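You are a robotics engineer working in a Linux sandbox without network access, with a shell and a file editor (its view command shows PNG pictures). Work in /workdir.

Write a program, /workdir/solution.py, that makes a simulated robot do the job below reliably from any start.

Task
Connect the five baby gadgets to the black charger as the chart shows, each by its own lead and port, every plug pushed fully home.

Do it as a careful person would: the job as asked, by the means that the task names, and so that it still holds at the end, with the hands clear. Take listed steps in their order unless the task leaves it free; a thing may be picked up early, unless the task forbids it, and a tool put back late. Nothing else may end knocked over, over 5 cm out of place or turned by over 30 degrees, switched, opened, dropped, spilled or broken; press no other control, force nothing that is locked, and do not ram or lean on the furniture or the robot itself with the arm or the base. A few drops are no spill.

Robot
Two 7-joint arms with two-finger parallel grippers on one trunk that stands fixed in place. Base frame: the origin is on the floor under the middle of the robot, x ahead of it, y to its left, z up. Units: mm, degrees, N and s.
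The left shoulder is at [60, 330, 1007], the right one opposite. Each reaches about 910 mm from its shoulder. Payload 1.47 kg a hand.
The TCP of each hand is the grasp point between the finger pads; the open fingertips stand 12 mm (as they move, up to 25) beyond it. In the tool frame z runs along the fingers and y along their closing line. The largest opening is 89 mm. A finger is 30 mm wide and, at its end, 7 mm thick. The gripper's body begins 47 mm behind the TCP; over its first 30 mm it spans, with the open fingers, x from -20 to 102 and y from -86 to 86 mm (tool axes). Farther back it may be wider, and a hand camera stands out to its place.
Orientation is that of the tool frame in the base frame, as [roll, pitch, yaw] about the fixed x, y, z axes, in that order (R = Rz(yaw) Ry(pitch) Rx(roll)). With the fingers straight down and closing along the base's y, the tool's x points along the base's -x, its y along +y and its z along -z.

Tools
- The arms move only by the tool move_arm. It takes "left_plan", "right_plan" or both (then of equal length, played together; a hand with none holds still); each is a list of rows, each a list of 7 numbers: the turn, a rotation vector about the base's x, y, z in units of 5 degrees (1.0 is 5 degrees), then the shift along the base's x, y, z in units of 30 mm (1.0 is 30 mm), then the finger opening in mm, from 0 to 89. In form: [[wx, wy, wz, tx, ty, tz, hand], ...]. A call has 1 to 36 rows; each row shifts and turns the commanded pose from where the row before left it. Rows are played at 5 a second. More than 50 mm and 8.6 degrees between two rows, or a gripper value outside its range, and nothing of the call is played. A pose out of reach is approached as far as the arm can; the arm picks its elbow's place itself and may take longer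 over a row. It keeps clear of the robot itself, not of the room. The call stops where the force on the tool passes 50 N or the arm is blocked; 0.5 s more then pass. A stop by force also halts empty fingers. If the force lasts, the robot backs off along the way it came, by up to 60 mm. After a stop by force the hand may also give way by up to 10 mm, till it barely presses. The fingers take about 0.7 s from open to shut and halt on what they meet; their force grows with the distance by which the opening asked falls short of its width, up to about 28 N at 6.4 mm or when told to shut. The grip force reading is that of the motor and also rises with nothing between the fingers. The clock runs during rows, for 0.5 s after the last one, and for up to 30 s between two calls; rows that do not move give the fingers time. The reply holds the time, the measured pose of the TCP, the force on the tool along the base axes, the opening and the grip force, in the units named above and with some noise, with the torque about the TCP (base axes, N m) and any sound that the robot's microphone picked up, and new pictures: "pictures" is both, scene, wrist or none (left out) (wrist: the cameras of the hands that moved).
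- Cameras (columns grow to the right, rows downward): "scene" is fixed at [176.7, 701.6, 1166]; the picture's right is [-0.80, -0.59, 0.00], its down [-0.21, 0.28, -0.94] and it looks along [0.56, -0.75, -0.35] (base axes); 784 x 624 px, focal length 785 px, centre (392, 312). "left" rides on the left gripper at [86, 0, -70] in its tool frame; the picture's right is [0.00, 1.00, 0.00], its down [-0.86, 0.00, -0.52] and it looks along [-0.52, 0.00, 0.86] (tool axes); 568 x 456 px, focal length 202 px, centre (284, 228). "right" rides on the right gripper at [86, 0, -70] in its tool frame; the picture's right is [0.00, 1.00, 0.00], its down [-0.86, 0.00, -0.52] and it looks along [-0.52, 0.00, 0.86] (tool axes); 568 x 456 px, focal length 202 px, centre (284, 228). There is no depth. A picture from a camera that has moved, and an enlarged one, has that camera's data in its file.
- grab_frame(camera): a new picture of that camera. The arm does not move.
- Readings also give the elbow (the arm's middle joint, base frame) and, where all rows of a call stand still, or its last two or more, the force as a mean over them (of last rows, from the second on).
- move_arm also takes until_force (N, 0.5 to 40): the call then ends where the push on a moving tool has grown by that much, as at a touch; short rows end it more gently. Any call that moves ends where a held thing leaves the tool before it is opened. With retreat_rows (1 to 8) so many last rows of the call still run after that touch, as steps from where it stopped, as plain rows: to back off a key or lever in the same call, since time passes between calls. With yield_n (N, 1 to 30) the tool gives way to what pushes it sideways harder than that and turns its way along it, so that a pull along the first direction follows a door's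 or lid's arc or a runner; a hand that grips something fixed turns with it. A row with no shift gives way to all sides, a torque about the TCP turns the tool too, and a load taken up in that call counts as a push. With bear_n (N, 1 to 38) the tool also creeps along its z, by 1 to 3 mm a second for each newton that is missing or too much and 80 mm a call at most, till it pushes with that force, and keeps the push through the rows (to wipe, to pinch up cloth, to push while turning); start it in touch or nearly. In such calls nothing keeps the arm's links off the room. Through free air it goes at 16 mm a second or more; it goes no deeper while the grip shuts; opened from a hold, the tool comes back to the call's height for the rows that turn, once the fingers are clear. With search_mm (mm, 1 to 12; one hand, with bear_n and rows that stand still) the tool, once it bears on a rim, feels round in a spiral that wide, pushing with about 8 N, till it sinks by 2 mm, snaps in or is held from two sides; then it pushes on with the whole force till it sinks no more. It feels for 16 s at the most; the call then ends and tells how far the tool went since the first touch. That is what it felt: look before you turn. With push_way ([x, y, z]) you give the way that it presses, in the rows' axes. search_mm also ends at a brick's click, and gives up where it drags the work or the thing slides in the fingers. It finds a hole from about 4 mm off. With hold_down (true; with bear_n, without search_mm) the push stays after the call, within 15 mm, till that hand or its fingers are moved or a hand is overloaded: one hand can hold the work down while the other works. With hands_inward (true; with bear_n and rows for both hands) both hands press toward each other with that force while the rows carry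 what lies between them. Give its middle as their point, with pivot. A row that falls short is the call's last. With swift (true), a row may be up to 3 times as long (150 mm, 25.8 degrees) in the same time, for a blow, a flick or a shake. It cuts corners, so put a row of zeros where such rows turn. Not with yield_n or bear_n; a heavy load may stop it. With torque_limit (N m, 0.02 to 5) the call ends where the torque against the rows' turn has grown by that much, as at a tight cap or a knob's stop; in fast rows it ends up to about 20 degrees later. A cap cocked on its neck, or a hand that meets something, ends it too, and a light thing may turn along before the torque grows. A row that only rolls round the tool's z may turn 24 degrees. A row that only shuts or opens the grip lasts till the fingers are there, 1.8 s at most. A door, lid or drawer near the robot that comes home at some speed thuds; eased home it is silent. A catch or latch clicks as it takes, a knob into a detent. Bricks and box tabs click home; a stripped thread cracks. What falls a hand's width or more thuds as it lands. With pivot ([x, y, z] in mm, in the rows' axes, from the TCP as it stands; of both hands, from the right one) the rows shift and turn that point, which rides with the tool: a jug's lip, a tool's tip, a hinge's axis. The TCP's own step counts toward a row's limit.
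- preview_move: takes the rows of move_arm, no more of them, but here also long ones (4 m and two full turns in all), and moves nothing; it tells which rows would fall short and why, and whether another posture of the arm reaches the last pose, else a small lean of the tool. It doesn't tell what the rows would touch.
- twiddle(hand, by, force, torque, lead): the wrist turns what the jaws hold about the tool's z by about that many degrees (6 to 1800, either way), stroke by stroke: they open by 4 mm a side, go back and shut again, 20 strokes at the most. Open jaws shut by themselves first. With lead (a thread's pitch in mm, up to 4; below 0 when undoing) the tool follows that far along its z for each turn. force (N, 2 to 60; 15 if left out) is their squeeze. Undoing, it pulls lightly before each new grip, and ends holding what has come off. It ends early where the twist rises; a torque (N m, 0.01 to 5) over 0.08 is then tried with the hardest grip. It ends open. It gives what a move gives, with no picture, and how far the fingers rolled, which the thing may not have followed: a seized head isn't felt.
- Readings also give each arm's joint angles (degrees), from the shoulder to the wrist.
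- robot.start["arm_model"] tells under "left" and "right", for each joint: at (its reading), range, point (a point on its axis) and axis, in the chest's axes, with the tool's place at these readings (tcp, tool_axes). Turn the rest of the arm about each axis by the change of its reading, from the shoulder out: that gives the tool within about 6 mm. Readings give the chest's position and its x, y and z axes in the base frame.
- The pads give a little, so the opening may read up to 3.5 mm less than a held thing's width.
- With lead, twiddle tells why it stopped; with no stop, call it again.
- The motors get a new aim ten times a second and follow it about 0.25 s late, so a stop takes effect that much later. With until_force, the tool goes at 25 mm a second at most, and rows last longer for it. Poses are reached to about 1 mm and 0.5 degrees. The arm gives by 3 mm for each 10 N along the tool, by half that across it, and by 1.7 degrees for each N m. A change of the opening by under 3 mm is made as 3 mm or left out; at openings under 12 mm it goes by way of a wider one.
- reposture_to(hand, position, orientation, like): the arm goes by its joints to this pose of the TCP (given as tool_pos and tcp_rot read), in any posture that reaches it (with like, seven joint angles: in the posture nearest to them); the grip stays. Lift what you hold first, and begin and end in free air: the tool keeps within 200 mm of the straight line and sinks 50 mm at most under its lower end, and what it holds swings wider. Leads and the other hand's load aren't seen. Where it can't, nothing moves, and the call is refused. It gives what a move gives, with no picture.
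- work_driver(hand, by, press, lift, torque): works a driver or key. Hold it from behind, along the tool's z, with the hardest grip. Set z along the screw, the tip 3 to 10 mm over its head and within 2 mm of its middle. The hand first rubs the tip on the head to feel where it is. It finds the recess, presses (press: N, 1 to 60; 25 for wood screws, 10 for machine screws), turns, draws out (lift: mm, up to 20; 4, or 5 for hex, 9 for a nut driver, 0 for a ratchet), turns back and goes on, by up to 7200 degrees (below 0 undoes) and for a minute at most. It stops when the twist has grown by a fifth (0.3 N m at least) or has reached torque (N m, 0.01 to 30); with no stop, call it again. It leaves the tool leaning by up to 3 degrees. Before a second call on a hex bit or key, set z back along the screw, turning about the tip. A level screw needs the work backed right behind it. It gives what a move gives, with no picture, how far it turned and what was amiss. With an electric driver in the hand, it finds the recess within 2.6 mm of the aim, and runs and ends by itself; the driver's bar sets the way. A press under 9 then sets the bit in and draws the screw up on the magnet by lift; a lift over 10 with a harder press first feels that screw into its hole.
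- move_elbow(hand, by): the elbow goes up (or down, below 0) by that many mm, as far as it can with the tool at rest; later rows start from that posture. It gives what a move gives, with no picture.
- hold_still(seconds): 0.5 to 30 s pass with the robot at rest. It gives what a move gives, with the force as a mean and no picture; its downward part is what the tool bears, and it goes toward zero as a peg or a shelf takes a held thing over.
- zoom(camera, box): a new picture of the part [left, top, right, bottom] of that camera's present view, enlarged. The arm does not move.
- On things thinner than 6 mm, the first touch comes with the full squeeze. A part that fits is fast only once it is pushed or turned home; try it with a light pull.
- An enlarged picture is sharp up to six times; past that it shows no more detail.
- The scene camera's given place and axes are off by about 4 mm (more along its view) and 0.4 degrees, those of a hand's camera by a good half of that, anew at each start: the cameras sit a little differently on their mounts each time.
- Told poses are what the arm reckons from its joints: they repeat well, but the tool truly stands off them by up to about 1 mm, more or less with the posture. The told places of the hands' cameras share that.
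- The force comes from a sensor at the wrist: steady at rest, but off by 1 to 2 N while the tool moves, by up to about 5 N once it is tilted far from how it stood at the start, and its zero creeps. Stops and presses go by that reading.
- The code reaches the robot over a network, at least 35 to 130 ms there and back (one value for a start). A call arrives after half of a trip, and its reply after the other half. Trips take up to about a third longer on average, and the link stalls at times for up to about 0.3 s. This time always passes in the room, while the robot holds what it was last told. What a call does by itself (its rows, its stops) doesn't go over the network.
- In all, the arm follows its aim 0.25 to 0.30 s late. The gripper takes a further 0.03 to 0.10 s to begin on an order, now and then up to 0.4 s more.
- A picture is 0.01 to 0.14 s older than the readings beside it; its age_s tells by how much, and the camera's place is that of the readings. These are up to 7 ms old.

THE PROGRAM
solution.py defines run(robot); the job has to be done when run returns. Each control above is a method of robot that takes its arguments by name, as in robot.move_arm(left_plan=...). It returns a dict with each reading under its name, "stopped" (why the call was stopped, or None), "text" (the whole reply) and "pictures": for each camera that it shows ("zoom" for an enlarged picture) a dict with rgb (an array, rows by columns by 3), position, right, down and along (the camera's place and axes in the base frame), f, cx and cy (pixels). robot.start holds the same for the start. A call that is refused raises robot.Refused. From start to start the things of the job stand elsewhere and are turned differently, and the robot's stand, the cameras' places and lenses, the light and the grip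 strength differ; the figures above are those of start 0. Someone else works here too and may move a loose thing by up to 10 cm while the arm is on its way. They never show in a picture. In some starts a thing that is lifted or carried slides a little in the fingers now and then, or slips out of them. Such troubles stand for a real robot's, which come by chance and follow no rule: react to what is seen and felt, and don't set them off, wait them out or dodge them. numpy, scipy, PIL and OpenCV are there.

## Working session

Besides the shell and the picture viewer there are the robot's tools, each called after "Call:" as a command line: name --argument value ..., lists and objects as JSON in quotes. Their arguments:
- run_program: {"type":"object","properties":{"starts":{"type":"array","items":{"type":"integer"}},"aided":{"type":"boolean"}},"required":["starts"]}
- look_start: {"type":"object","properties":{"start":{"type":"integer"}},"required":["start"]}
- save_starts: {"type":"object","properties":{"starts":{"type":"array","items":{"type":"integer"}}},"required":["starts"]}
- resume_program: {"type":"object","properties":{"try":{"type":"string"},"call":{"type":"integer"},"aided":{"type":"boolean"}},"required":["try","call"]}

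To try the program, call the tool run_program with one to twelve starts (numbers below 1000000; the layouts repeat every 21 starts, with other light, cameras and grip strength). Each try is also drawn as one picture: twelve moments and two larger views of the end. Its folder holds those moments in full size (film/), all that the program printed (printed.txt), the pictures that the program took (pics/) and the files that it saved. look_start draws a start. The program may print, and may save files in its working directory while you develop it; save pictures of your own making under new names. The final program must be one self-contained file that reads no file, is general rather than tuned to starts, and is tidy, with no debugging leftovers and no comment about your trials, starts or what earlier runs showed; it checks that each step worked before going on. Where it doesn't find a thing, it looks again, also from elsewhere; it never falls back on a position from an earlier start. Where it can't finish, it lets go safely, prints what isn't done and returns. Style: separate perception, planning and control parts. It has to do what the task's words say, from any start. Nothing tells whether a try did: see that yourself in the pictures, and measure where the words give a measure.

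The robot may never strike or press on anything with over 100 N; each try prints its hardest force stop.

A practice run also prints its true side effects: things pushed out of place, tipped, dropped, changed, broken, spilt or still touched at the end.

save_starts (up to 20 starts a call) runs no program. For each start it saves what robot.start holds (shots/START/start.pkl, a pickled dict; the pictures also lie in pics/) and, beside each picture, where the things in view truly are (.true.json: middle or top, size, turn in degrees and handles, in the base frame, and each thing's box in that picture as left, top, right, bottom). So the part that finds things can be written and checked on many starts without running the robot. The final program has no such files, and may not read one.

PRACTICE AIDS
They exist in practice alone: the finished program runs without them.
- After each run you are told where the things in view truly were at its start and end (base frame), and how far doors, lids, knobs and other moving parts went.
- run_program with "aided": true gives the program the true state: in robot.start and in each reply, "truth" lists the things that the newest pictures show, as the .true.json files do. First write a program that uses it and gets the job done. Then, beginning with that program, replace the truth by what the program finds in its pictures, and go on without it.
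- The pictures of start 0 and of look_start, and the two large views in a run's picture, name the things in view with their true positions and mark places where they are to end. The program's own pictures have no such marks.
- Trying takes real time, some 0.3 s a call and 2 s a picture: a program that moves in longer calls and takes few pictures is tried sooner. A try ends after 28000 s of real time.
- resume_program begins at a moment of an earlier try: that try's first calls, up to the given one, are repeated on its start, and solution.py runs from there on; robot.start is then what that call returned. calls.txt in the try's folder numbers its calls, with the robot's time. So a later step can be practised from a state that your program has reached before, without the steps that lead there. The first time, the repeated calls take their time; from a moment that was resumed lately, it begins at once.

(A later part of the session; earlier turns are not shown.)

```bash
cd /workdir && cat src/p3_planning.py
```

```text
# ---------------------------------------------------------------------------------------------
# Planning: what goes where, and in which order
# ---------------------------------------------------------------------------------------------

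CHARGER_HEIGHT = 74.0
GADGET_HEIGHT = 165.0
# A depth is a distance in front of the row of sockets.
TABLE_DEPTH = 200.0
HANGING_DEPTH = 80.0
BEND_DEPTH = 130.0
MOST_DRAGS = 4


@dataclass(eq=False)
class Connection:
    """One plug and the socket that it belongs in."""
    colour: str
    size: str
    socket: Socket
    home: bool = False
    tries: int = 0

    def __str__(self):
        return f"{self.size} {self.colour} plug"

    @property
    def seat(self):
        """Where the middle of the plug is once it is home."""
        return self.socket.position - (PLUG_LENGTH / 2, 0, 0)


@dataclass(eq=False)
class Lead:
    """A lead with its two connections, and the places at which taking hold of it has failed."""
    colour: str
    ends: tuple
    length: float = 250.0
    drags: int = 0
    bad_places: list = field(default_factory=list)

    def __str__(self):
        return f"{self.colour} lead"

    def other(self, end):
        return self.ends[self.ends[0] is end]

    @property
    def tether(self):
        """How far the loose plug can lie from the bend of the cord that leaves the other one's socket."""
        return np.sqrt((self.length - 57) ** 2 - (BEND_DEPTH - PLUG_LENGTH / 2) ** 2)

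    def loop(self):
        """How the cord will lie once both plugs are home."""
        first, last = (end.seat[:2] for end in self.ends)
        share = np.linspace(0, 1, 80)[:, None]
        weights = (1 - share) ** (3, 2, 1, 0) * share ** (0, 1, 2, 3) * (1, 3, 3, 1)
        bows = [weights @ [first, first - (out, 0), last - (out, 0), last] for out in range(100, 260, 10)]
        return min(bows, key=lambda bow: abs(np.linalg.norm(np.diff(bow, axis=0), axis=1).sum() + 8 - self.length))


@dataclass
class Bench:
    """The table's height and the row of sockets, from the robot's left to its right."""
    table: float
    sockets: list

    @property
    def ports(self):
        return [socket for socket in self.sockets if socket.kind == "port"]

    @property
    def gadgets(self):
        return [socket for socket in self.sockets if socket.kind != "port"]

    @property
    def middle(self):
        return (self.sockets[0].position[1] + self.sockets[-1].position[1]) / 2

    @property
    def line(self):
        """Slope and offset of the line along which most of the fronts stand."""
        x, y, _ = np.transpose([socket.position for socket in self.gadgets])
        slope = np.median([(x[i] - x[k]) / (y[i] - y[k]) for i in range(len(x)) for k in range(i)])
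        return slope, np.median(x - slope * y)

    @property
    def yaw(self):
        return -np.degrees(np.arctan(self.line[0]))

    def stands_out(self, socket):
        return np.polyval(self.line, socket.position[1]) - socket.position[0] > 2.5

    def face(self, y):
        """How far ahead the fronts of the gadgets stand."""
        x, ys, _ = np.transpose([socket.position for socket in self.sockets[::-1]])
        return np.interp(y, ys, x)

    def depth(self, points):
        return self.face(points[..., 1]) - points[..., 0]

    def clearance(self, points):
        """The least distance by which points stay in front of the gadgets or above them."""
        over_charger = np.abs(points[:, 1] - self.ports[2].position[1]) < 3 * PORT_PITCH - 6
        top = self.table + np.where(over_charger, CHARGER_HEIGHT, GADGET_HEIGHT)
        return np.maximum(self.depth(points), points[:, 2] - top).min()


def assign_sockets(chart, bench):
    """The leads with the sockets that the chart gives them; None if its names can't be told apart."""
    likeness = np.array([[word_likeness(word, socket.label) for socket in bench.gadgets] for _, word in chart])
    rows, columns = linear_sum_assignment(-likeness)
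    note("likeness", columns, (100 * likeness[rows, columns]).round())  #DEV
    if np.sort(likeness[rows, columns])[1] < 0.6:
        return None
    return [Lead(colour, (Connection(colour, "large", port), Connection(colour, "small", bench.gadgets[column])))
            for (colour, _), port, column in zip(chart, bench.ports, columns)]


def nearness(places, points, margin):
    """1 for places within the margin of any of the points, and 0 for those well beyond it."""
    if len(points) == 0:
        return np.zeros(places.shape[:-1])
    return np.exp(-(np.maximum(cKDTree(points).query(places)[0] - margin, 0) / 11) ** 2)


def ramp(value, start, width):
    return np.maximum((value - start) / width, 0)


def hanging_leg(connection):
    """Points under the part of a plugged-in cord that doesn't rest on the table."""
    return connection.socket.position[:2] - np.outer(np.arange(0, HANGING_DEPTH, 5), (1, 0))


def bend(connection):
    return connection.socket.position[:2] - (BEND_DEPTH, 0)


@dataclass
class Obstacle:
    """A lead as it is in the way of the others: (points, margin, weight) parts, and its loop if closed."""
    parts: list
    loop: np.ndarray = None

    def crowding(self, places):
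        return np.max([weight * nearness(places, points, margin) for points, margin, weight in self.parts], axis=0)

    def encloses(self, places):
        x, y = self.loop[np.argsort(self.loop[:, 1])].T
        return places[..., 0] > np.interp(places[..., 1], y, x, left=np.inf, right=np.inf) - 6

    def snag(self, places, anchors, goal):
        """How badly a cord from places to anchors, lying under the loop, would wrap it on the way to goal."""
        if self.loop is None:
            return 0.0
        cords = np.linspace(places, anchors + 0 * places, 16)
        doubled_back = (cords[..., 1] - goal[1]) * np.sign(places[:, 1] - goal[1])
        passed = self.encloses(cords) & (np.abs(cords[..., 1] - goal[1]) < np.abs(places[:, 1] - goal[1]) + 1)
        return np.minimum(ramp(np.max(doubled_back * passed, axis=0), 10, 60), 1.2)


@dataclass
class Drag:
    """Taking a lead by its cord, at grip, and shifting it."""
    lead: Lead
    grip: np.ndarray
    shift: np.ndarray


class Forecast:
    """Finds the order of the leads in which their loops bury and snag the later ones least.

    places holds where the plug of each open connection lies. A trouble of 1 is about a failed try.
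    """

    def __init__(self, leads, places, table_map, bench):
        self.places, self.table_map, self.bench = places, table_map, bench
        self.open = [lead for lead in leads if any(end in places for end in lead.ends)]
        self.now = {lead: self.as_it_lies(lead) for lead in leads}
        self.closed = {lead: Obstacle([(lead.loop(), 16, 1.0), *((hanging_leg(end), 20, 1.5) for end in lead.ends)],
                                      lead.loop()) for lead in self.open}
        self.troubles = {lead: self.trouble(lead, {end: places[end][None] for end in lead.ends if end in places})
                         for lead in self.open}
        self.totals = {order: sum(self.least(lead, order[:index]) for index, lead in enumerate(order))
                       for order in permutations(self.open)}
        self.order = min(self.totals, key=self.totals.get)
        note("order", *[f"{lead.colour[0]}:" + "/".join(f"{e.size[0]}{v[0]:.1f}" for e, v in self.troubles[lead](self.order[:i]).items()) for i, lead in enumerate(self.order)])  #DEV

    def as_it_lies(self, lead):
        home = [end for end in lead.ends if end.home]
        cord = self.table_map.points(lead.colour)
        cord = cord[self.bench.depth(cord) > HANGING_DEPTH - 20] if len(home) == 2 else cord
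        parts = [(cord, 14, 1.0) if home else (cord, 11, 0.35),
                 ([self.places[end] for end in lead.ends if end in self.places], 25, 1.0),
                 *((hanging_leg(end), 20, 1.5) for end in home)]
        return Obstacle(parts, lead.loop() if len(home) == 2 else None)

    def awkwardness(self, lead, places):
        """The trouble of taking hold at places, whatever the other leads do."""
        depth = self.bench.depth(places)
        return (np.minimum(ramp(-depth, -44, 12), 1.5) + ramp(-depth, -64, 150) + ramp(depth, TABLE_DEPTH - 15, 15)
                + ramp(np.abs(places[:, 1] - self.bench.middle), 470, 40)
                + sum(0.7 * nearness(places, [bad], 12) for bad in lead.bad_places))

    def trouble(self, lead, places):
        """For candidate places of a lead's loose plugs: a function that, given the leads that are closed
        before it, tells the trouble of beginning with either end."""
        others = [other for other in self.now if other is not lead]
        own, by_other = {}, {}
        for first, place in places.items():
            second = lead.other(first)
            picks = [(first, place, places.get(second, bend(second)))]
            own[first] = 0.0
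            if second in places:
                offset = places[second] - bend(first)
                distance = np.linalg.norm(offset, axis=1)
                trailed = bend(first) + offset * np.minimum(lead.tether / distance, 1)[:, None]
                picks.append((second, trailed, bend(first)))
                # A slack cord pushes the loose plug about, and a taut one trails it past the others.
                own[first] = (np.minimum(ramp(lead.tether - distance, 25, 110), 0.7)
                              + ramp(distance, lead.tether, 1000))
            own[first] += sum(self.awkwardness(lead, at) for _, at, _ in picks)
            for other in others:
                by_other[first, other] = [
                    sum(obstacle.crowding(at) + obstacle.snag(at, anchor, end.seat) for end, at, anchor in picks)
                    for obstacle in (self.now[other], self.closed.get(other, self.now[other]))]
        delay = 0.3 * any(end.home for end in lead.ends)
        return lambda before: {first: own[first] + delay * len(before)
                               + sum(by_other[first, other][other in before] for other in others) for first in places}

    def least(self, lead, before):
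        return min(self.troubles[lead](before).values())[0]

    def drags(self, lead):
        """The grips and shifts of all drags of a lead, their own trouble, and where they leave its plugs."""
        loose = [end for end in lead.ends if end in self.places]
        cord = self.table_map.points(lead.colour)
        cord = cord[np.unique(cord // 16, axis=0, return_index=True)[1]]
        to_plug = cKDTree([self.places[end] for end in loose]).query(cord)[0]
        cord = cord[(to_plug > 40) & (to_plug < 190)]
        steps = np.array([(x, y) for x in range(-90, 91, 15) for y in range(-200, 201, 20) if np.hypot(x, y) > 25])
        grips, shifts = np.repeat(cord, len(steps), axis=0), np.tile(steps, (len(cord), 1))
        goals = grips + shifts
        others = [obstacle for other, obstacle in self.now.items() if other is not lead]
        legs = [point for other in self.now for end in other.ends if end.home for point in hanging_leg(end)]
        effort = (0.4 + 0.001 * np.linalg.norm(shifts, axis=1) + self.awkwardness(lead, grips)
                  + self.awkwardness(lead, goals) + 1.5 * nearness(np.linspace(grips, goals, 8), legs, 20).max(axis=0)
                  + sum(2 * obstacle.crowding(grips) + 0.5 * obstacle.crowding(goals) for obstacle in others))
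        places = {}
        for end in lead.ends:
            if end in loose:
                piece = np.linalg.norm(self.places[end] - grips, axis=1)
                offset = self.places[end] - goals
                distance = np.maximum(np.linalg.norm(offset, axis=1), 1)
                trailed = goals + offset * np.minimum(piece / distance, 1)[:, None]
                # A short piece of cord is stiff enough to push its plug along; a long one bows.
                places[end] = np.where(piece[:, None] < 90, self.places[end] + shifts, trailed)
                effort += (piece >= 90) * ramp(piece - distance, 30, 120)
                effort += 0.5 * sum(obstacle.crowding(places[end]) for obstacle in others)
            elif end.home:
                piece = lead.length - np.linalg.norm(self.places[loose[0]] - grips, axis=1)
                effort += ramp(np.linalg.norm(goals - end.seat[:2], axis=1) - piece, -55, 15)
        return grips, shifts, effort, places

    def next_action(self):
        """The connection to make next, or a drag that is better done first."""
        first = self.troubles[self.order[0]](())
        best, action = self.totals[self.order], min(first, key=lambda end: first[end][0])
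        for lead in self.open:
            if lead.drags >= MOST_DRAGS:
                continue
            rest = {}
            for order, total in self.totals.items():
                before = frozenset(order[:order.index(lead)])
                rest[before] = min(rest.get(before, np.inf), total - self.least(lead, before))
            grips, shifts, effort, places = self.drags(lead)
            if len(grips) == 0:
                continue
            trouble = self.trouble(lead, places)
            totals = effort + np.min([cost + value for before, cost in rest.items()
                                      for value in trouble(before).values()], axis=0)
            index = totals.argmin()
            if totals[index] < best:
                note("  better", lead, grips[index], shifts[index], round(effort[index], 2), round(best, 2), round(totals[index], 2))  #DEV
                best, action = totals[index], Drag(lead, grips[index], shifts[index])
        return action


# ---------------------------------------------------------------------------------------------
# Planning: grasps and paths
# ---------------------------------------------------------------------------------------------

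SHOULDER = np.array([60.0, 330.0])
WRIST_BEHIND_HAND = 245.0
WRIST_REACH = 715.0
# The hand leans back from the gadgets, which are taller than the charger.
GRASP_TILT = {"large": 4.0, "small": 12.0}
PLUG_STICKS_OUT = 4.5
CARRY_HEIGHT = 82.0
STAND_OFF = 30.0


@dataclass
class Grasp:
    pose: np.ndarray
    opening: float
    cost: float


def raised(pose, by):
    """The pose, lifted the way that the hand leans sideways."""
    return shifted(pose, *(by * frame(yaw=pose[3], roll=pose[5])[:3, 2]))


def hand_hull(pose, opening):
    """The outermost points of a hand."""
    half = opening / 2
    profile = [(15, half + 7, -FINGER_REACH), (15, half + 18, 20), (12, half + 28, 28), (12, half + 37, 35),
               (12, 0.5 * half + 50, 38), (12, 0.6 * half + 57, 41), (20, 53, 47), (20, 53, 110)]
    points = [(fore * x, side * y, z) for x, y, z in profile for fore in (1, -1) for side in (1, -1)]
    points += [(x, side * 20, z) for x, z in ((58, 80), (-108, 63)) for side in (1, -1)]
    return transform(frame(*pose), points)


def pose_around(plug, opening, tilt, lean, floor):
    """The hand's pose with the plug between its fingers and their lowest corner at floor."""
    front = transform(frame(tilt=tilt), (FINGER_HALF_WIDTH, 0, -FINGER_REACH))
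    leaning = frame(*plug[:4], 0, lean)
    pose = pose_of(leaning @ frame(PLUG_LENGTH / 2 - PLUG_STICKS_OUT - front[0], 0, -front[2], tilt=tilt), plug[3])
    return raised(pose, (floor - hand_hull(pose, opening)[:, 2].min()) / leaning[2, 2])


def plan_grasp(thing, width, tilt, bench, cords=(), plugs=()):
    """The best way to put the fingers round a plug or a cord of that width; None if there is no room.

    cords and plugs are points on those of the other leads.
    """
    def under_fingers(points, opening):
        x, y = ((np.reshape(points, (-1, 2)) - thing[:2]) @ frame(yaw=thing[3])[:2, :2]).T
        middle = PLUG_LENGTH / 2 - PLUG_STICKS_OUT - FINGER_HALF_WIDTH
        return np.sum((np.abs(x - middle) < FINGER_HALF_WIDTH + 1) & (np.abs(y) < opening / 2 + FINGER_THICKNESS + 1))

    options = []
    for lean in (0, 4, -4, 8, -8, 12, -12, 16, -16):
        for play in (12, 8, 5):
            opening = width + play + 6 * abs(np.sin(np.radians(lean)))
            pose = pose_around(thing, opening, tilt, lean, bench.table)
            if bench.clearance(hand_hull(pose, opening)) > 2.5 and under_fingers(plugs, opening) < 12:
                hindrance = np.sqrt(under_fingers(cords, opening)) + under_fingers(plugs, opening)
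                options.append(Grasp(pose, opening, 0.5 * abs(lean) + 0.2 * (12 - play) + 0.5 * hindrance))
    return min(options, key=lambda grasp: grasp.cost, default=None)


def other_leads(table_map, colour):
    """Points on the cords, and points on the plugs, of all leads but this one."""
    others = [other for other in LEAD_COLOURS if other != colour]
    plugs = [transform(frame(*plug.pose), (x, y, 0))[:2] for other in others for plug in table_map.plugs(other)
             for x in range(-14, 22) for y in np.arange(1 - plug.breadth / 2, plug.breadth / 2)]
    return np.concatenate([table_map.points(other) for other in others]), plugs


def rolling_path(plug, way, table):
    """Poses in which the fingertips take a plug that stands on its side and lay it on its broad face."""
    start = pose_around(plug, PLUG_THICKNESS, 0, 0, table + 7.5)
    hand = np.linalg.inv(frame(*plug[:4])) @ frame(*start)

    def rolled(angle, height):
        pose = pose_of(frame(*plug[:4], 0, way * angle) @ hand, plug[3])
        return shifted(pose, z=table + height - hand_hull(pose, PLUG_THICKNESS + 8)[:, 2].min())

    # It is turned farther than needed at first, so that the whole lead turns over with it.
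    return [start, rolled(0, 25), rolled(45, 22), rolled(80, 14), rolled(54, 14), rolled(54, -1)]


def plug_in_socket(position, yaw, gap):
    """The frame of a plug that is lined up with a socket, with that gap before its body."""
    return frame(*position, yaw) @ frame(-PLUG_LENGTH / 2 - gap)


def unwound_yaw(lead, connection, yaw):
    """The plug's yaw, counted so that turning it to zero lays its cord in a plain bow."""
    return unwrap(yaw, 45 * np.sign(connection.seat[1] - lead.other(connection).seat[1]))


def strain(side, pose):
    """How hard an arm finds a pose: 0 where it is easy, about 1 and more at its limits."""
    wrist = transform(frame(*pose), (0, 0, WRIST_BEHIND_HAND))[:2] - SHOULDER * [1, side]
    last_joint = side * (pose[3] - np.degrees(np.arctan2(wrist[1], wrist[0]))) - 180
    return max(np.linalg.norm(wrist) - WRIST_REACH + 50, 0) / 50 + max(abs(last_joint) - 170, 0) / 40


def ways_to_reach(paths):
    """(side, path) for the paths with whole turns added to their yaw, the easiest first."""
    ways = [(side, [shifted(pose, yaw=turn) for pose in path])
            for path in paths for side in (1, -1) for turn in (-360, 0, 360)]
    costs = [np.mean([strain(side, pose) - 3e-5 * side * pose[1] for pose in path]) for side, path in ways]
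    return [ways[index] for index in np.argsort(costs, kind="stable") if costs[index] < 2]


def carry_path(start, goal, bench):
    """From near the table up, over what is plugged in already, and down to the goal."""
    def above(pose):
        return np.array([min(pose[0], bench.face(pose[1]) - 80), pose[1], bench.table + CARRY_HEIGHT, *pose[3:]])

    return [above(start), above(goal), goal]
```

```bash
cd /workdir && cat src/p4_control.py
```

```text
# ---------------------------------------------------------------------------------------------
# Control
# ---------------------------------------------------------------------------------------------

# The most that a row shifts and turns.
BRISK, CAREFUL, SLOW, CREEP, INCHING = (42, 8.2), (24, 7), (5, 3), (2, 1), (1.2, 1)
ROUGH_PREVIEW = (120, 45)
ROWS_PER_CALL = 36


def rows_between(start, end, opening, count):
    frames = [frame(*pose) for pose in np.linspace(start, end, count + 1)]
    return [[*(Rotation.from_matrix(b[:3, :3] @ a[:3, :3].T).as_rotvec(degrees=True) / 5).tolist(),
             *((b[:3, 3] - a[:3, 3]) / 30).tolist(), float(opening)] for a, b in zip(frames, frames[1:])]


def row_count(start, end, pace):
    change = np.subtract(end, start)
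    return int(max(1, np.ceil(np.linalg.norm(change[:3]) / pace[0]), np.ceil(np.abs(change[3:]).sum() / pace[1])))


class Arm:
    """One arm with its gripper and camera."""

    def __init__(self, robot, name):
        self.robot, self.name = robot, name
        self.side = 1 if name == "left" else -1
        self.correction = np.eye(4)
        self.opening = WIDE_OPEN
        self.reply = robot.start
        self.pose = np.zeros(6)
        self.take_bearing()

    def read(self, quantity):
        return np.array(self.reply[f"{self.name}_{quantity}"], float)

    def measured(self, near_yaw):
        matrix = frame(*self.read("tool_pos"))
        matrix[:3, :3] = Rotation.from_euler("xyz", self.read("tcp_rot"), degrees=True).as_matrix() @ TOOL_TO_HAND
        return pose_of(matrix, near_yaw)

    def take_bearing(self):
        """Sets the pose from the readings, with the yaw counted as the last joint is wound."""
        self.pose = self.measured(self.side * (self.read("joint angles")[6] + 180))

    @property
    def width(self):
        return float(self.read("grip_width"))

    @property
    def holds_plug(self):
        return self.opening == 0 and self.width > PLUG_THICKNESS - 3

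    def rows(self, path, pace):
        return [row for start, end in zip([self.pose, *path], path)
                for row in rows_between(start, end, self.opening, row_count(start, end, pace))]

    def still_rows(self, count):
        return [[0.0] * 6 + [float(self.opening)]] * count

    def ran_to(self, goal):
        """Takes over the outcome of rows that lead to the goal; tells whether all were played."""
        if self.reply["stopped"]:
            self.take_bearing()
            return False
        self.pose = np.array(goal, float)
        return True

    def arrived(self, goal):
        """As ran_to, but also asks that the hand is really there."""
        off = np.abs(self.measured(goal[3]) - goal)
        if self.ran_to(goal) and off[:3].max() < 5 and off[3:].max() < 3:
            return True
        note("  short", self.name, np.array(goal), self.measured(goal[3]), str(self.reply["stopped"])[:90], self.read("ft_force"), self.read("joint angles"))  #DEV
        self.take_bearing()
        return False

    def play(self, rows, **options):
        for first in range(0, len(rows), ROWS_PER_CALL):
            self.reply = self.robot.move_arm(**{f"{self.name}_plan": rows[first:first + ROWS_PER_CALL]}, **options)
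            if self.reply["stopped"]:
                break

    def move(self, *path, pace=BRISK, opening=None, settle=0):
        """Moves through free air."""
        self.opening = self.opening if opening is None else opening
        self.play(self.rows(path, pace) + self.still_rows(settle))
        if not self.arrived(path[-1]):
            raise Setback(f"the {self.name} hand did not get where it should")

    def press(self, *path, pace, settle=0):
        """Moves where something may hold the hand back by a few millimetres."""
        self.play(self.rows(path, pace) + self.still_rows(settle))
        if not self.ran_to(path[-1]):
            note("  press stopped", self.reply["stopped"])  #DEV
            raise Setback(f"the {self.name} hand was stopped")

    def feel(self, *path, force, pace):
        """Moves along the path till something pushes back; tells whether anything did."""
        self.play(self.rows(path, pace), until_force=force)
        return not self.ran_to(path[-1])

    def grip(self, opening):
        self.opening = opening
        self.play(self.still_rows(2))

    def can_follow(self, *path):
        rows = self.rows(path, ROUGH_PREVIEW)
        try:
            text = self.robot.preview_move(**{f"{self.name}_plan": rows})["text"]
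        except self.robot.Refused as refusal:
            note("  preview refused", refusal)  #DEV
            return False
        if "fall short" in text: note("  preview", self.name, text[:260])  #DEV
        return "fall short" not in text

    def reposture(self, pose):
        """Goes to the pose by the joints, into the plain posture with the elbow up."""
        hand = frame(*pose)
        wrist = transform(hand, (0, 0, WRIST_BEHIND_HAND))[:2] - SHOULDER * [1, self.side]
        inward = -self.side * np.degrees(np.arctan2(wrist[1], wrist[0]))
        like = [inward + 10, 20, -10, 105, 0, 55, np.clip(self.side * pose[3] + inward - 180, -170, 170)]
        orientation = Rotation.from_matrix(hand[:3, :3] @ TOOL_TO_HAND).as_euler("xyz", degrees=True)
        try:
            self.reply = self.robot.reposture_to(hand=self.name, position=[float(v) for v in pose[:3]],
                                                 orientation=orientation.tolist(), like=[float(v) for v in like])
        except self.robot.Refused as refusal:
            note("  reposture refused", refusal)  #DEV
            return False
        note("  reposture", self.name, self.read("joint angles"), self.reply["t"])  #DEV
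        self.take_bearing()
        return True

    def look(self, point=None, zoom=1.0):
        """A picture from the hand's camera, enlarged about a point of the room."""
        if point is None:
            picture = self.robot.grab_frame(camera=self.name)["pictures"][self.name]
        else:
            whole = self.robot.start["pictures"][self.name]
            camera = frame(*self.pose) @ self.correction @ CAMERA_MOUNT
            middle = View(None, camera, None, whole["f"], np.array([whole["cx"], whole["cy"]])).project(point)
            half = PICTURE_SIZE / zoom / 2
            middle = np.clip(middle, half, PICTURE_SIZE - half)
            box = [int(round(edge)) for edge in (*(middle - half), *(middle + half))]
            picture = self.robot.zoom(camera=self.name, box=box)["pictures"]["zoom"]
        return View.from_picture(picture, self.correction)

    def look_closely(self, point, zoom):
        """As look, for a hand at rest, whose pose is then taken from the picture's data."""
        view = self.look(point, zoom)
        self.pose = pose_of(view.hand, self.pose[3])
        return view


def move_together(goals, settle=0):
    """Moves each arm of {arm: pose} at once; gives the arms that did not arrive."""
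    count = max(row_count(arm.pose, goal, BRISK) for arm, goal in goals.items())
    plans = {arm: rows_between(arm.pose, goal, arm.opening, count) + arm.still_rows(settle)
             for arm, goal in goals.items()}
    robot = next(iter(goals)).robot
    for first in range(0, count + settle, ROWS_PER_CALL):
        reply = robot.move_arm(**{f"{arm.name}_plan": rows[first:first + ROWS_PER_CALL] for arm, rows in plans.items()})
        if reply["stopped"]:
            break
    for arm in goals:
        arm.reply = reply
    return [arm for arm, goal in goals.items() if not arm.arrived(goal)]


class Hold:
    """A plug between an arm's fingers."""

    def __init__(self, arm, colour, shape, in_hand):
        self.arm, self.colour, self.shape, self.in_hand = arm, colour, shape, in_hand
        self.lag = np.zeros(6)

    @property
    def plug(self):
        return pose_of(frame(*self.arm.pose) @ frame(*self.in_hand), self.arm.pose[3])

    @property
    def sticks_out(self):
        """How far the plug's body stands out ahead of the fingers."""
        corner = transform(np.linalg.inv(frame(*self.in_hand)), (FINGER_HALF_WIDTH, 0, -FINGER_REACH))
        return PLUG_LENGTH / 2 - corner[0]

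    @property
    def is_sound(self):
        """Whether the plug sits well enough in the fingers to be pushed home."""
        lean = -self.in_hand[4] - GRASP_TILT[self.shape.size]
        return 1.5 < self.sticks_out < 12 and self.in_hand[2] > -FINGER_REACH - 2.5 and -4 < lean < 14

    def hand_for(self, plug_frame, near_yaw):
        return pose_of(plug_frame @ np.linalg.inv(frame(*self.in_hand)), near_yaw)

    def measure(self, view):
        """Finds the plug's pose in the hand from a picture."""
        excess = self.arm.width - self.shape.width
        if not -1.5 < excess < 3:
            note("  width", self.arm.width)  #DEV
            raise Setback("the fingers are not closed on the plug alone")
        square = excess < 0.3
        expected = self.in_hand * (1, 0, 1, 0, 1, not square)
        pose, support = fit_held_plug(view, self.colour, self.shape, expected, square)
        note("  held", self.arm.width, "was", self.in_hand, "is", pose, support); dump("held", view=view, colour=self.colour, shape=self.shape, was=self.in_hand, pose=pose, width=self.arm.width)  #DEV
        if support < 0.3:
            raise Setback("the plug can't be made out between the fingers")
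        self.in_hand = pose

    def approach(self, near, far):
        """Comes to near and on to far, always the same way round so that the joints' play repeats."""
        arm = self.arm
        near, far = near - self.lag, far - self.lag
        clear = shifted(arm.pose, x=min(near[0] - arm.pose[0], 0))
        turning = shifted(near, x=-3.5, y=-3)
        arm.press(clear, turning, turning, near, *np.linspace(near, far, 5), pace=SLOW, settle=2)
        return arm.measured(far[3])

    def find_opening(self, hand_at, tip, offsets):
        """Sets the tip on the socket at one offset after another; gives the one at which it went in."""
        self.lag = np.zeros(6)
        for _ in range(3):
            error = self.approach(hand_at(tip + 6), hand_at(tip + 2)) - hand_at(tip + 2)
            self.lag += error
            note("  rehearse", error)  #DEV
            if np.abs(error[1:3]).max() < 0.3:
                break
        for aside, up in offsets:
            offset = shifted(np.zeros(6), y=aside, z=up)
            reached = self.approach(hand_at(tip + 3) + offset, hand_at(tip - 3.6) + offset) - hand_at(tip)
            note("  peck", round(aside, 1), round(up, 1), reached, self.arm.read("ft_force"))  #DEV
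            if reached[0] > 1.8:
                return offset
        return None

    def push_home(self, home):
        """Pushes straight in, harder and harder; tells whether the plug is then fast in its socket."""
        arm = self.arm
        for force in (18, 26, 34):
            arm.feel(shifted(home - self.lag, x=force / 2.5), force=force, pace=INCHING)
            snapped = "snap" in arm.reply["text"]
            note("  push", force, snapped, arm.measured(home[3]) - home, arm.read("ft_force"), arm.width, str(arm.reply["stopped"])[:60])  #DEV
            if snapped:
                return True
            if arm.measured(home[3])[0] < home[0] - 4:
                return False
        return False
```

```bash
cd /workdir && cat src/p5_job.py; cat src/devtail.py
```

```text
# ---------------------------------------------------------------------------------------------
# The job
# ---------------------------------------------------------------------------------------------

MOST_TRIES = 4


class Job:
    def __init__(self, robot):
        self.robot = robot
        self.arms = {1: Arm(robot, "left"), -1: Arm(robot, "right")}
        self.bench = None
        self.connections = []
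        self.lengths = dict.fromkeys(LEAD_COLOURS, 250.0)
        self.sized_plugs = []
        self.idle_surveys = 0
        self.row_in_doubt = False

    # Getting to know the table

    def place_hands(self, poses, settle=0):
        """Brings the hands of {side: pose} to these poses in free air, however their yaw is wound."""
        goals = {}
        for side, pose in poses.items():
            arm = self.arms[side]
            goal = shifted(pose, yaw=unwrap(pose[3], arm.pose[3]) - pose[3])
            goals[arm] = goal if strain(side, goal) < 0.6 else np.array(pose, float)
        for arm in move_together(goals, settle):
            if not arm.reposture(poses[arm.side]):
                raise Setback(f"the {arm.name} hand can't reach its lookout")

    def get_bearings(self):
        """Checks the cameras against the fingers and finds the height of the table."""
        height = min(arm.pose[2] for arm in self.arms.values()) - 40
        unchecked, table = list(self.arms.values()), None
        for ahead, aside in ((550, 210), (510, 150), (590, 270), (550, 100)):
            for side, arm in self.arms.items():
                arm.reposture(np.array([ahead, side * aside, height, 0, -20, 0]))
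            self.place_hands({side: (ahead, side * aside, height, 0, -20, 0) for side in self.arms}, settle=1)
            for arm in list(unchecked):
                view = arm.look(transform(frame(*arm.pose), (0, 0, 5)), 2.25)
                correction = camera_correction(view, arm.width)
                note("correction", arm.name, None if correction is None else pose_of(correction)); dump("cal", view=view, op=arm.read("grip_width"))  #DEV
                if correction is not None:
                    arm.correction = correction
                    unchecked.remove(arm)
            table = table_height(*(arm.look() for arm in self.arms.values()))
            note("table", table)  #DEV
            if table is not None and not unchecked:
                return table
        raise Setback("the leads or the fingers could not be made out")

    def scan_row(self, table, ahead, middle, ports=5, gadgets=5):
        """Finds so many empty sockets from a few places along the row."""
        for back, shift in ((0, 0), (35, 40), (-25, -40), (70, -20)):
            views = []
            for step in (-140, 0, 140):
                self.place_hands({side: (ahead - 115 - back, middle + shift + side * 210 + step, table + 190, 0, 12, 0)
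                                  for side in self.arms}, settle=1)
                views += [arm.look((ahead, arm.pose[1], table + 10), 2.0) for arm in self.arms.values()]
            found = Bench(table, find_sockets(views, table))
            note("sockets", *[(k.kind[0], k.position.round(1).tolist()) for k in found.sockets]); dump("row", views=views, table=table)  #DEV
            if len(found.ports) == ports and len(found.gadgets) == gadgets:
                return found
            if found.sockets:
                ahead = np.median([socket.position[0] for socket in found.sockets])
        raise Setback("not all sockets were found")

    def update_row(self):
        """Measures the empty sockets anew."""
        bench = self.bench
        taken = [connection.socket for connection in self.connections if connection.home]
        empty = Bench(bench.table, [socket for socket in bench.sockets if socket not in taken])
        found = self.scan_row(bench.table, bench.line[1], bench.middle, len(empty.ports), len(empty.gadgets))
        shifts = [new.position - old.position for old, new in zip(empty.ports, found.ports)]
        for socket in bench.ports:
            if shifts and socket in taken:
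                socket.position = socket.position + np.mean(shifts, axis=0)
        for old, new in zip(empty.ports + empty.gadgets, found.ports + found.gadgets):
            old.position, old.kind, old.label = new.position, new.kind, new.label

    def make_room(self, arm, poses):
        """Moves the other hand out of the way of these poses."""
        other = self.arms[-arm.side]
        nearest = max(other.side * pose[1] for pose in poses)
        if other.side * other.pose[1] < nearest + 290:
            self.place_hands({other.side: self.lookout(other.side, other.side * (nearest + 300))})

    def lookout(self, side, y=None):
        y = self.bench.middle + side * 250 if y is None else y
        return np.array([self.bench.face(y) - 50, y, self.bench.table + 230, 0, -5, 0])

    def seat(self, position):
        """Slides a gadget, or the charger, back till it stands square against the rail."""
        x, y, _ = position
        arm = self.arms[1 if y > 0 else -1]
        before = np.array([x - 42, y, self.bench.table + 49, unwrap(0, arm.pose[3]), 25, 0])
        above = shifted(before, x=-25, z=45)
        self.make_room(arm, [before])
        arm.move(shifted(above, z=max(arm.pose[2] - above[2] - 60, 0)), above, before, opening=40)
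        seated = arm.feel(shifted(before, x=150), force=20, pace=(4, 1))
        note("  seat", position, seated, arm.pose, arm.read("ft_force"))  #DEV
        arm.move(shifted(arm.pose, x=-12), above)

    def square_row(self, sockets):
        """Seats the things that these sockets belong to, and again any that still stand out."""
        bench = self.bench
        for _ in range(3):
            taken = [connection.socket for connection in self.connections if connection.home]
            things = [socket for socket in bench.gadgets if socket in sockets and socket not in taken]
            if any(port in sockets for port in bench.ports):
                things += [port for port in sorted(bench.ports, key=lambda port: port is not bench.ports[2])
                           if port not in taken][:1]
            if not things:
                return
            for side, arm in self.arms.items():
                for socket in sorted(things, key=lambda socket: abs(socket.position[1])):
                    if (socket.position[1] > 0) == (side > 0):
                        self.seat(socket.position)
                self.withdraw(arm)
            self.update_row()
            sockets = [socket for socket in bench.sockets if bench.stands_out(socket)]

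    def withdraw(self, arm):
        """Takes a hand up and away from the things on the table, and opens it."""
        if arm.pose[2] < self.bench.table + 150:
            clear = raised(arm.pose, max(self.bench.table + 60 - arm.pose[2], 0))
            back = min(self.bench.face(clear[1]) - 70, clear[0])
            arm.move(clear, np.array([back, clear[1], self.bench.table + 170, clear[3], 5, 0]))
        arm.opening = WIDE_OPEN

    def read_connections(self):
        arm, bench = self.arms[1], self.bench
        y = bench.ports[2].position[1]
        for aside, up, tilt in ((70, 330, 42), (130, 350, 45), (20, 310, 48)):
            pose = np.array([bench.face(y) - 75, y + aside, bench.table + up, 0, tilt, 0])
            self.make_room(arm, [pose])
            self.place_hands({1: pose})
            view = arm.look((bench.face(y) + 190, y, bench.table + 220), 2.0)
            dump("chart", view=view)  #DEV
            chart = read_chart(view)
            connections = chart and assign_sockets(chart, bench)
            if connections:
                return connections
        raise Setback("the chart could not be read")

    def survey(self):
        """Maps the leads on the table; gives the map and {open connection: its plug's sighting}."""
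        bench = self.bench
        aside, back = ((0, 0), (60, 25), (-60, -15))[self.idle_surveys % 3]
        self.place_hands({side: shifted(self.lookout(side), x=-back, y=aside) for side in self.arms})
        views = [arm.look((bench.face(arm.pose[1]) - 120, arm.pose[1] + aside, bench.table), 2.4)
                 for arm in self.arms.values() for aside in (-150, 150)]
        face = bench.face(bench.middle)
        table_map = TableMap(views, bench.table, (face - 260, bench.middle - 560), (face - 4, bench.middle + 560))
        loose = {}
        for colour in LEAD_COLOURS:
            loose.update(self.match_plugs(colour, table_map))
        note("survey", *[f"{c.size[0]}{c.colour[0]}{s.pose[[0, 1, 3]].round().astype(int).tolist()}{s.breadth:.0f}" for c, s in loose.items()]); dump("survey", views=views, bench=bench, connections=self.connections)  #DEV
        return table_map, loose

    def match_plugs(self, colour, table_map):
        """Matches a lead's loose plugs to its open connections; reopens one whose plug has come out."""
        ends = [connection for connection in self.connections if connection.colour == colour]
        seen = [sighting for sighting in table_map.plugs(colour)
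                if not any(end.home and table_map.shadows(sighting, end.seat) for end in ends)]
        for end in ends:
            if end.home and not table_map.shows(colour, end.seat): note("  not seen at home", end)  #DEV
            if end.home and len(seen) > sum(not e.home for e in ends) and not table_map.shows(colour, end.seat):
                end.home = False
        waiting = [end for end in ends if not end.home]

        def mismatch(end, sighting):
            sizes = [size for known, place, size in self.sized_plugs
                     if known == colour and np.linalg.norm(place - sighting.pose[:2]) < 15]
            return ((PLUG_WIDTH[sizes[-1]] if sizes else sighting.breadth - 0.5) - PLUG_WIDTH[end.size]) ** 2

        costs = np.array([[mismatch(end, sighting) for sighting in seen] for end in waiting], float)
        pairs = zip(*linear_sum_assignment(costs.reshape(len(waiting), len(seen))))
        matched = {waiting[row]: seen[column] for row, column in pairs}
        if len(matched) == 2:
            first, second = (sighting.pose[:2] for sighting in matched.values())
            self.lengths[colour] = max(self.lengths[colour], np.linalg.norm(first - second))
        return matched

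    # Taking a plug up

    def choose_arm(self, path):
        """The arm for a path, and the whole turns to add to the path's yaw."""
        for side, turn in ways_to_reach(path[1:]):
            arm = self.arms[side]
            wound = [shifted(pose, yaw=turn) for pose in path]
            self.make_room(arm, wound)
            if arm.can_follow(*wound):
                return arm, turn
        raise Setback("neither arm reaches")

    def drag_clear(self, plug):
        """Sets the fingertips on a plug that lies too near a gadget, and slides it away from there."""
        table = self.bench.table
        pose = np.array([*plug[:2], 0, 90, 0, -35])
        tips = transform(frame(*pose), hand_hull(0)[:4])
        edge = tips[np.argsort(tips[:, 2])[:2]].mean(axis=0)
        pose[:3] += (*plug[:2], table + PLUG_THICKNESS) - edge
        if plug[1] < 0:
            pose[[3, 5]] *= -1
        path = [raised(pose, 190), raised(pose, 20), pose, shifted(pose, x=-45)]
        arm, turn = self.choose_arm(path)
        high, over, pose, _ = (shifted(step, yaw=turn) for step in path)
        arm.move(high, over, opening=0.0, settle=1)
        touched = arm.feel(shifted(pose, z=10), shifted(pose, z=-6), force=4, pace=CREEP)
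        note("  drag", touched, arm.pose - pose, arm.read("ft_force"))  #DEV
        if touched:
            arm.press(shifted(arm.pose, z=-2), shifted(arm.pose, x=-45, z=-2), pace=SLOW)
            note("  dragged", arm.read("ft_force")); dump("drag", view=arm.look(plug[:3], 3))  #DEV

    def inspect(self, arm, connection, plug, grasp):
        """Looks at a plug from above and from close by; gives its shape and pose, and the leads round it."""
        bench, colour = self.bench, connection.colour
        arm.move(shifted(raised(grasp.pose, 110), z=60), raised(grasp.pose, 110), opening=50, settle=1)
        views = [arm.look(plug[:3], 2.8)]
        near = TableMap(views, bench.table, plug[:2] - 110, np.minimum(plug[:2] + 110, (bench.face(plug[1]) - 3, np.inf)))
        seen = [s for s in near.plugs(colour) if np.linalg.norm(s.pose[:2] - plug[:2]) < 25]
        if not seen:
            dump("lost", views=views, plug=plug, colour=colour, bench=bench)  #DEV
            raise Setback("it is no longer where it was")
        sighting = seen[0]
        sighting.pose[3] = unwrap(sighting.pose[3], plug[3], 180)
        shape, plug, _ = fit_lying_plug(views, sighting)
        over = plan_grasp(plug, shape, GRASP_TILT[shape.size], bench, np.zeros((0, 2)))
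        if over is not None:
            arm.move(raised(over.pose, 30), opening=over.opening + 8, settle=2)
            views.append(arm.look_closely(plug[:3], 5.0))
        shape, plug, support = fit_lying_plug(views, sighting)
        dump("lying", views=views, sighting=sighting, bench=bench, shape=shape, plug=plug)  #DEV
        if support < 0.35:
            raise Setback("it can't be made out")
        self.sized_plugs.append((colour, plug[:2], shape.size))
        return shape, plug, other_leads(near, colour)

    def put_fingers_round(self, arm, grasp):
        """Lowers the fingers to the table, and sweeps them back along the plug if the grasp says so."""
        landing = grasp.landing
        arm.move(raised(landing, 30), opening=grasp.landing_opening, pace=CAREFUL)
        arm.move(raised(landing, 16), pace=CAREFUL)
        touched = arm.feel(raised(landing, -4), force=3, pace=CREEP)
        height = arm.measured(landing[3])[2] - landing[2]
        note("  touch", touched, height, arm.read("ft_force"), grasp)  #DEV
        if height > (2.2 if grasp.sweep else 5.5):
            raise Setback("the fingers came down on something")
        level = shifted(landing, z=arm.pose[2] - landing[2] + 0.5 if touched else 0)
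        arm.press(level, pace=CREEP)
        if grasp.sweep:
            arm.grip(grasp.opening)
            blocked = arm.feel(advanced(level, -grasp.sweep), force=7, pace=SLOW)
            note("  sweep", blocked, arm.pose - grasp.pose, arm.read("ft_force"))  #DEV
            if blocked:
                raise Setback("the fingers were held up beside it")

    def close_on(self, arm, colour, shape, plug, opening):
        """Grips the plug between the fingers, once more if it doesn't sit where it should."""
        for last in (False, False, True):
            arm.grip(0.0)
            view = arm.look_closely(transform(frame(*arm.pose), (0, 0, -FINGER_REACH)), 5.0)
            hold = Hold(arm, colour, shape, pose_of(np.linalg.inv(view.hand) @ frame(*plug)))
            hold.measure(view)
            plug = hold.plug
            if lies_across(view, colour, shape, plug):
                raise Setback("another lead lies on it")
            if last or 2.5 < hold.sticks_out < 8:
                return hold
            note("  regrip", hold.sticks_out)  #DEV
            arm.grip(opening)
            arm.press(advanced(arm.pose, hold.sticks_out - PLUG_STICKS_OUT), pace=CREEP, settle=1)

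    def tip_over(self, arm, grasp, way):
        """With the fingers round a plug that lies on its side, wipes it over onto its broad face."""
        across = way * frame(yaw=arm.pose[3])[:2, 1]
        touching = shifted(arm.pose, *(across * (grasp.opening - PLUG_THICKNESS) / 2))
        arm.press(touching, shifted(touching, *(across * 18), 13), pace=CREEP)

    # Carrying it and plugging it in

    def carry(self, arm, goal):
        """Carries a plug to the goal, ready to stop if its lead catches on anything."""
        for waypoint in carry_path(arm.pose, goal, self.bench):
            for last in (False, True):
                if not arm.feel(waypoint, force=4, pace=CAREFUL):
                    break
                note("  carry stopped", arm.pose, arm.read("ft_force"), arm.width, arm.reply["stopped"])  #DEV
                if not arm.holds_plug:
                    raise Setback("it slipped out of the fingers")
                if last:
                    raise Setback("its lead caught on something")

    def lay_down(self, arm, pose):
        """Lays the plug on the table, with the hand in about this pose, and lets go."""
        if arm.pose[2] > pose[2] + 12:
            back = min(self.bench.face(arm.pose[1]) - 60 - arm.pose[0], 0)
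            arm.press(shifted(arm.pose, x=back), pace=SLOW)
            if arm.holds_plug:
                arm.feel(*carry_path(arm.pose, shifted(pose, z=14), self.bench), force=8, pace=CAREFUL)
            if arm.holds_plug:
                arm.feel(shifted(arm.pose, z=pose[2] - arm.pose[2]), force=3, pace=(4, 1))
        arm.grip(arm.width + 12)

    def plug_in(self, hold, socket, turn):
        arm, bench = hold.arm, self.bench
        position, tip = socket.position, TIP_LENGTH[socket.kind]

        def hand_at(gap):
            return hold.hand_for(plug_in_socket(position, bench.yaw, gap), turn)

        self.carry(arm, hand_at(tip + STAND_OFF))
        pattern = feeling_pattern()
        for offsets in (pattern[:9], pattern[:21], pattern):
            arm.move(hand_at(tip + STAND_OFF), pace=SLOW, settle=2)
            view = arm.look_closely(0.6 * hold.plug[:3] + 0.4 * socket.position, 4.6)
            hold.measure(view)
            if not hold.is_sound:
                raise Setback("it has shifted in the fingers")
            position = refine_socket(view, socket, bench.yaw)
            if position is None:
                self.row_in_doubt = True
                raise Setback("its socket is not where it was")
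            mark("before push")  #DEV
            offset = hold.find_opening(hand_at, tip, offsets)
            if offset is not None and hold.push_home(hand_at(0) + offset):
                arm.grip(arm.width + 8)
                arm.move(pose_of(frame(*arm.pose) @ frame(z=25), turn), pace=CAREFUL)
                return
            dump("missed", view=arm.look(position, 6))  #DEV
            arm.press(shifted(arm.pose, x=-20), pace=SLOW)
        raise Setback("it did not go into its socket")

    def handle(self, connection, sighting, shift, only_move):
        """One try at a plug: it ends at home, or lying better, shifted that far, for the next try."""
        bench, colour = self.bench, connection.colour
        plug = shifted(sighting.pose, yaw=unwound_yaw(connection, sighting.pose[3]) - sighting.pose[3])
        tilt = GRASP_TILT[connection.size]
        grasp = plan_grasp(plug, Shape(connection.size), tilt, bench, np.zeros((0, 2)))
        if grasp is None:
            return self.drag_clear(plug)
        goal = pose_of(plug_in_socket(connection.socket.position, bench.yaw, STAND_OFF + 10)
                       @ np.linalg.inv(frame(*plug)) @ frame(*grasp.pose))
        onward = [shifted(grasp.pose, *shift)] if only_move else \
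            [*carry_path(grasp.pose, goal, bench), shifted(goal, x=STAND_OFF + 14)]
        arm, turn = self.choose_arm([raised(grasp.pose, 170), grasp.pose, *onward])
        note("pick", connection, arm.name, turn, shift, "MOVE" * only_move)  #DEV
        plug[3] += turn
        grasp.pose[3] += turn
        shape, plug, others = self.inspect(arm, connection, plug, grasp)
        must_turn = shape.on_side and connection.socket.kind != "round"
        if shape.size != connection.size and not shape.on_side:
            raise Setback("the plug looked at was the lead's other one")
        grasp = plan_grasp(plug, shape, 0 if must_turn else tilt, bench, others, connection.failed_sweeps)
        if grasp is None:
            self.withdraw(arm)
            return self.drag_clear(plug)
        connection.failed_sweeps.append(grasp.sweep)
        self.put_fingers_round(arm, grasp)
        if must_turn or shape.size != connection.size:
            connection.failed_sweeps.clear()
            toward_robot = np.sign(np.sin(np.radians(plug[3]))) or 1
            return self.tip_over(arm, grasp, toward_robot * (-1) ** (connection.tries + 1))
        hold = self.close_on(arm, colour, shape, plug, grasp.opening)
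        connection.failed_sweeps.clear()
        spare = shifted(arm.pose, *shift)
        try:
            arm.press(advanced(arm.pose, -10, 5), raised(advanced(arm.pose, -10), 22), pace=SLOW)
            if hold.is_sound and not only_move:
                self.plug_in(hold, connection.socket, turn)
                connection.home = True
        finally:
            if not connection.home:
                self.lay_down(arm, spare)

    # The whole

    def prepare(self):
        table = self.get_bearings()
        self.bench = self.scan_row(table, 690, 0)
        self.bench.table = np.mean([socket.position[2] for socket in self.bench.sockets]) - SOCKET_HEIGHT
        self.square_row(self.bench.sockets)
        self.connections = self.read_connections()

    def step(self):
        """Surveys the table and deals with one plug; tells whether there is more to do."""
        checkpoint(self)  #DEV
        if self.row_in_doubt:
            self.row_in_doubt = False
            self.update_row()
            self.square_row([socket for socket in self.bench.sockets if self.bench.stands_out(socket)])
        table_map, loose = self.survey()
        loose = {connection: sighting for connection, sighting in loose.items() if connection.tries < MOST_TRIES}
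        if not loose:
            self.idle_surveys += 1
            return self.idle_surveys < 4 and not all(connection.home for connection in self.connections)
        forecast = Forecast(loose, self.connections, table_map, self.bench, self.lengths)
        obstacle = forecast.in_the_way()
        connection = obstacle or forecast.order[0]
        connection.tries += 1
        connection.moves += connection is obstacle
        try:
            self.handle(connection, loose[connection], forecast.free_place(connection), connection is obstacle)
        except Setback as setback:
            connection.setbacks += 1
            print(f"{connection}: {setback}")
        for arm in self.arms.values():
            if arm.holds_plug:
                arm.grip(arm.width + 12)
            self.withdraw(arm)
        return True


def run(robot):
    job = Job(robot)
    if not restore(job):  #DEV
        job.prepare()
    while job.step():
        pass
    note("DONE", [str(c) for c in job.connections if not c.home])  #DEV




import pickle as _pk, io as _io, sys as _sys, base64 as _b64, traceback as _tb
np.set_printoptions(suppress=True, linewidth=250, precision=1)
_S = dict(n=0, calls=0, t=0)
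def _plain(o):
    if isinstance(o, (list, tuple)): return [_plain(x) for x in o]
    if isinstance(o, dict): return {k: _plain(v) for k, v in o.items()}
    if isinstance(o, View): return dict(_c='View', **{**vars(o), 'rgb': cv2.imencode('.png', o.rgb, [cv2.IMWRITE_PNG_COMPRESSION, 1])[1]})
    if hasattr(o, '__dataclass_fields__'): return dict(_c=type(o).__name__, **_plain(vars(o)))
    return o
def note(*a):
    with open('log.txt', 'a') as f: print(f"[{_S['calls']} {_S['t']:.0f}s]", *[round(x, 2) if isinstance(x, float) else x for x in a], file=f)
def mark(s): note('  @', s)
def dump(name, **k):
    _S['n'] += 1; _pk.dump(_plain(k), open('d%03d_%s.pkl' % (_S['n'], name), 'wb')); note('    dump', _S['n'], name)
def extra(r): return [x for x in r['text'].split('\n') if not x.startswith(('left_', 'right_', 'chest', 't:'))]
def _state(job):
    ix = lambda k: [i for i, s in enumerate(job.bench.sockets) if s is k][0]
    return dict(corr={s: a.correction.tolist() for s, a in job.arms.items()}, table=float(job.bench.table), sockets=[(s.position.tolist(), s.kind) for s in job.bench.sockets],
                conn=[(c.colour, c.size, ix(c.socket), ix(c.other_socket), c.home, c.tries) for c in job.connections], lengths={k: float(v) for k, v in job.lengths.items()})
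def checkpoint(job):
    with open('states.txt', 'a') as f: print(_S['calls'], repr(_state(job)), file=f)
    note('== checkpoint')
def restore(job):
    if RESUME is None: return False
    for s, c in RESUME['corr'].items(): job.arms[s].correction = np.array(c)
    job.bench = Bench(RESUME['table'], [Socket(np.array(p), k) for p, k in RESUME['sockets']]); so = job.bench.sockets
    job.connections = [Connection(c, z, so[i], so[j], h, 0) for c, z, i, j, h, t in RESUME['conn']]
    job.lengths.update(RESUME.get('lengths', {}))
    return True
class _Proxy:
    def __init__(s, r): s._r = r; s.start = dict(r.start); s.Refused = r.Refused
    def __getattr__(s, n):
        f = getattr(s._r, n)
        def g(**k):
            try: r = f(**k)
            finally: _S['calls'] += 1
            _S['t'] = r.get('t', _S['t']) or _S['t']
            if 'heard' in r.get('text', '') and 'heard: snap\n' not in r['text']+'\n': note('  HEARD', [x for x in r['text'].split('\n') if 'heard' in x])
            return r
        return g
_run = run
_print = print
def print(*a, **k):
    if 'file' not in k: note('PRINT', *a)
    _print(*a, **k)
def run(robot):
    p = _Proxy(robot)
    if RESUME is not None:
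        p.start['pictures'] = {h: dict(f=202.2, cx=284.0, cy=228.0) for h in ('left', 'right')}
        if 'left_tool_pos' not in p.start: p.start.update({k: v for k, v in robot.hold_still(seconds=0.5).items() if k != 'pictures'})
    try: _run(p)
    except Exception:
        note(_tb.format_exc()); raise
```

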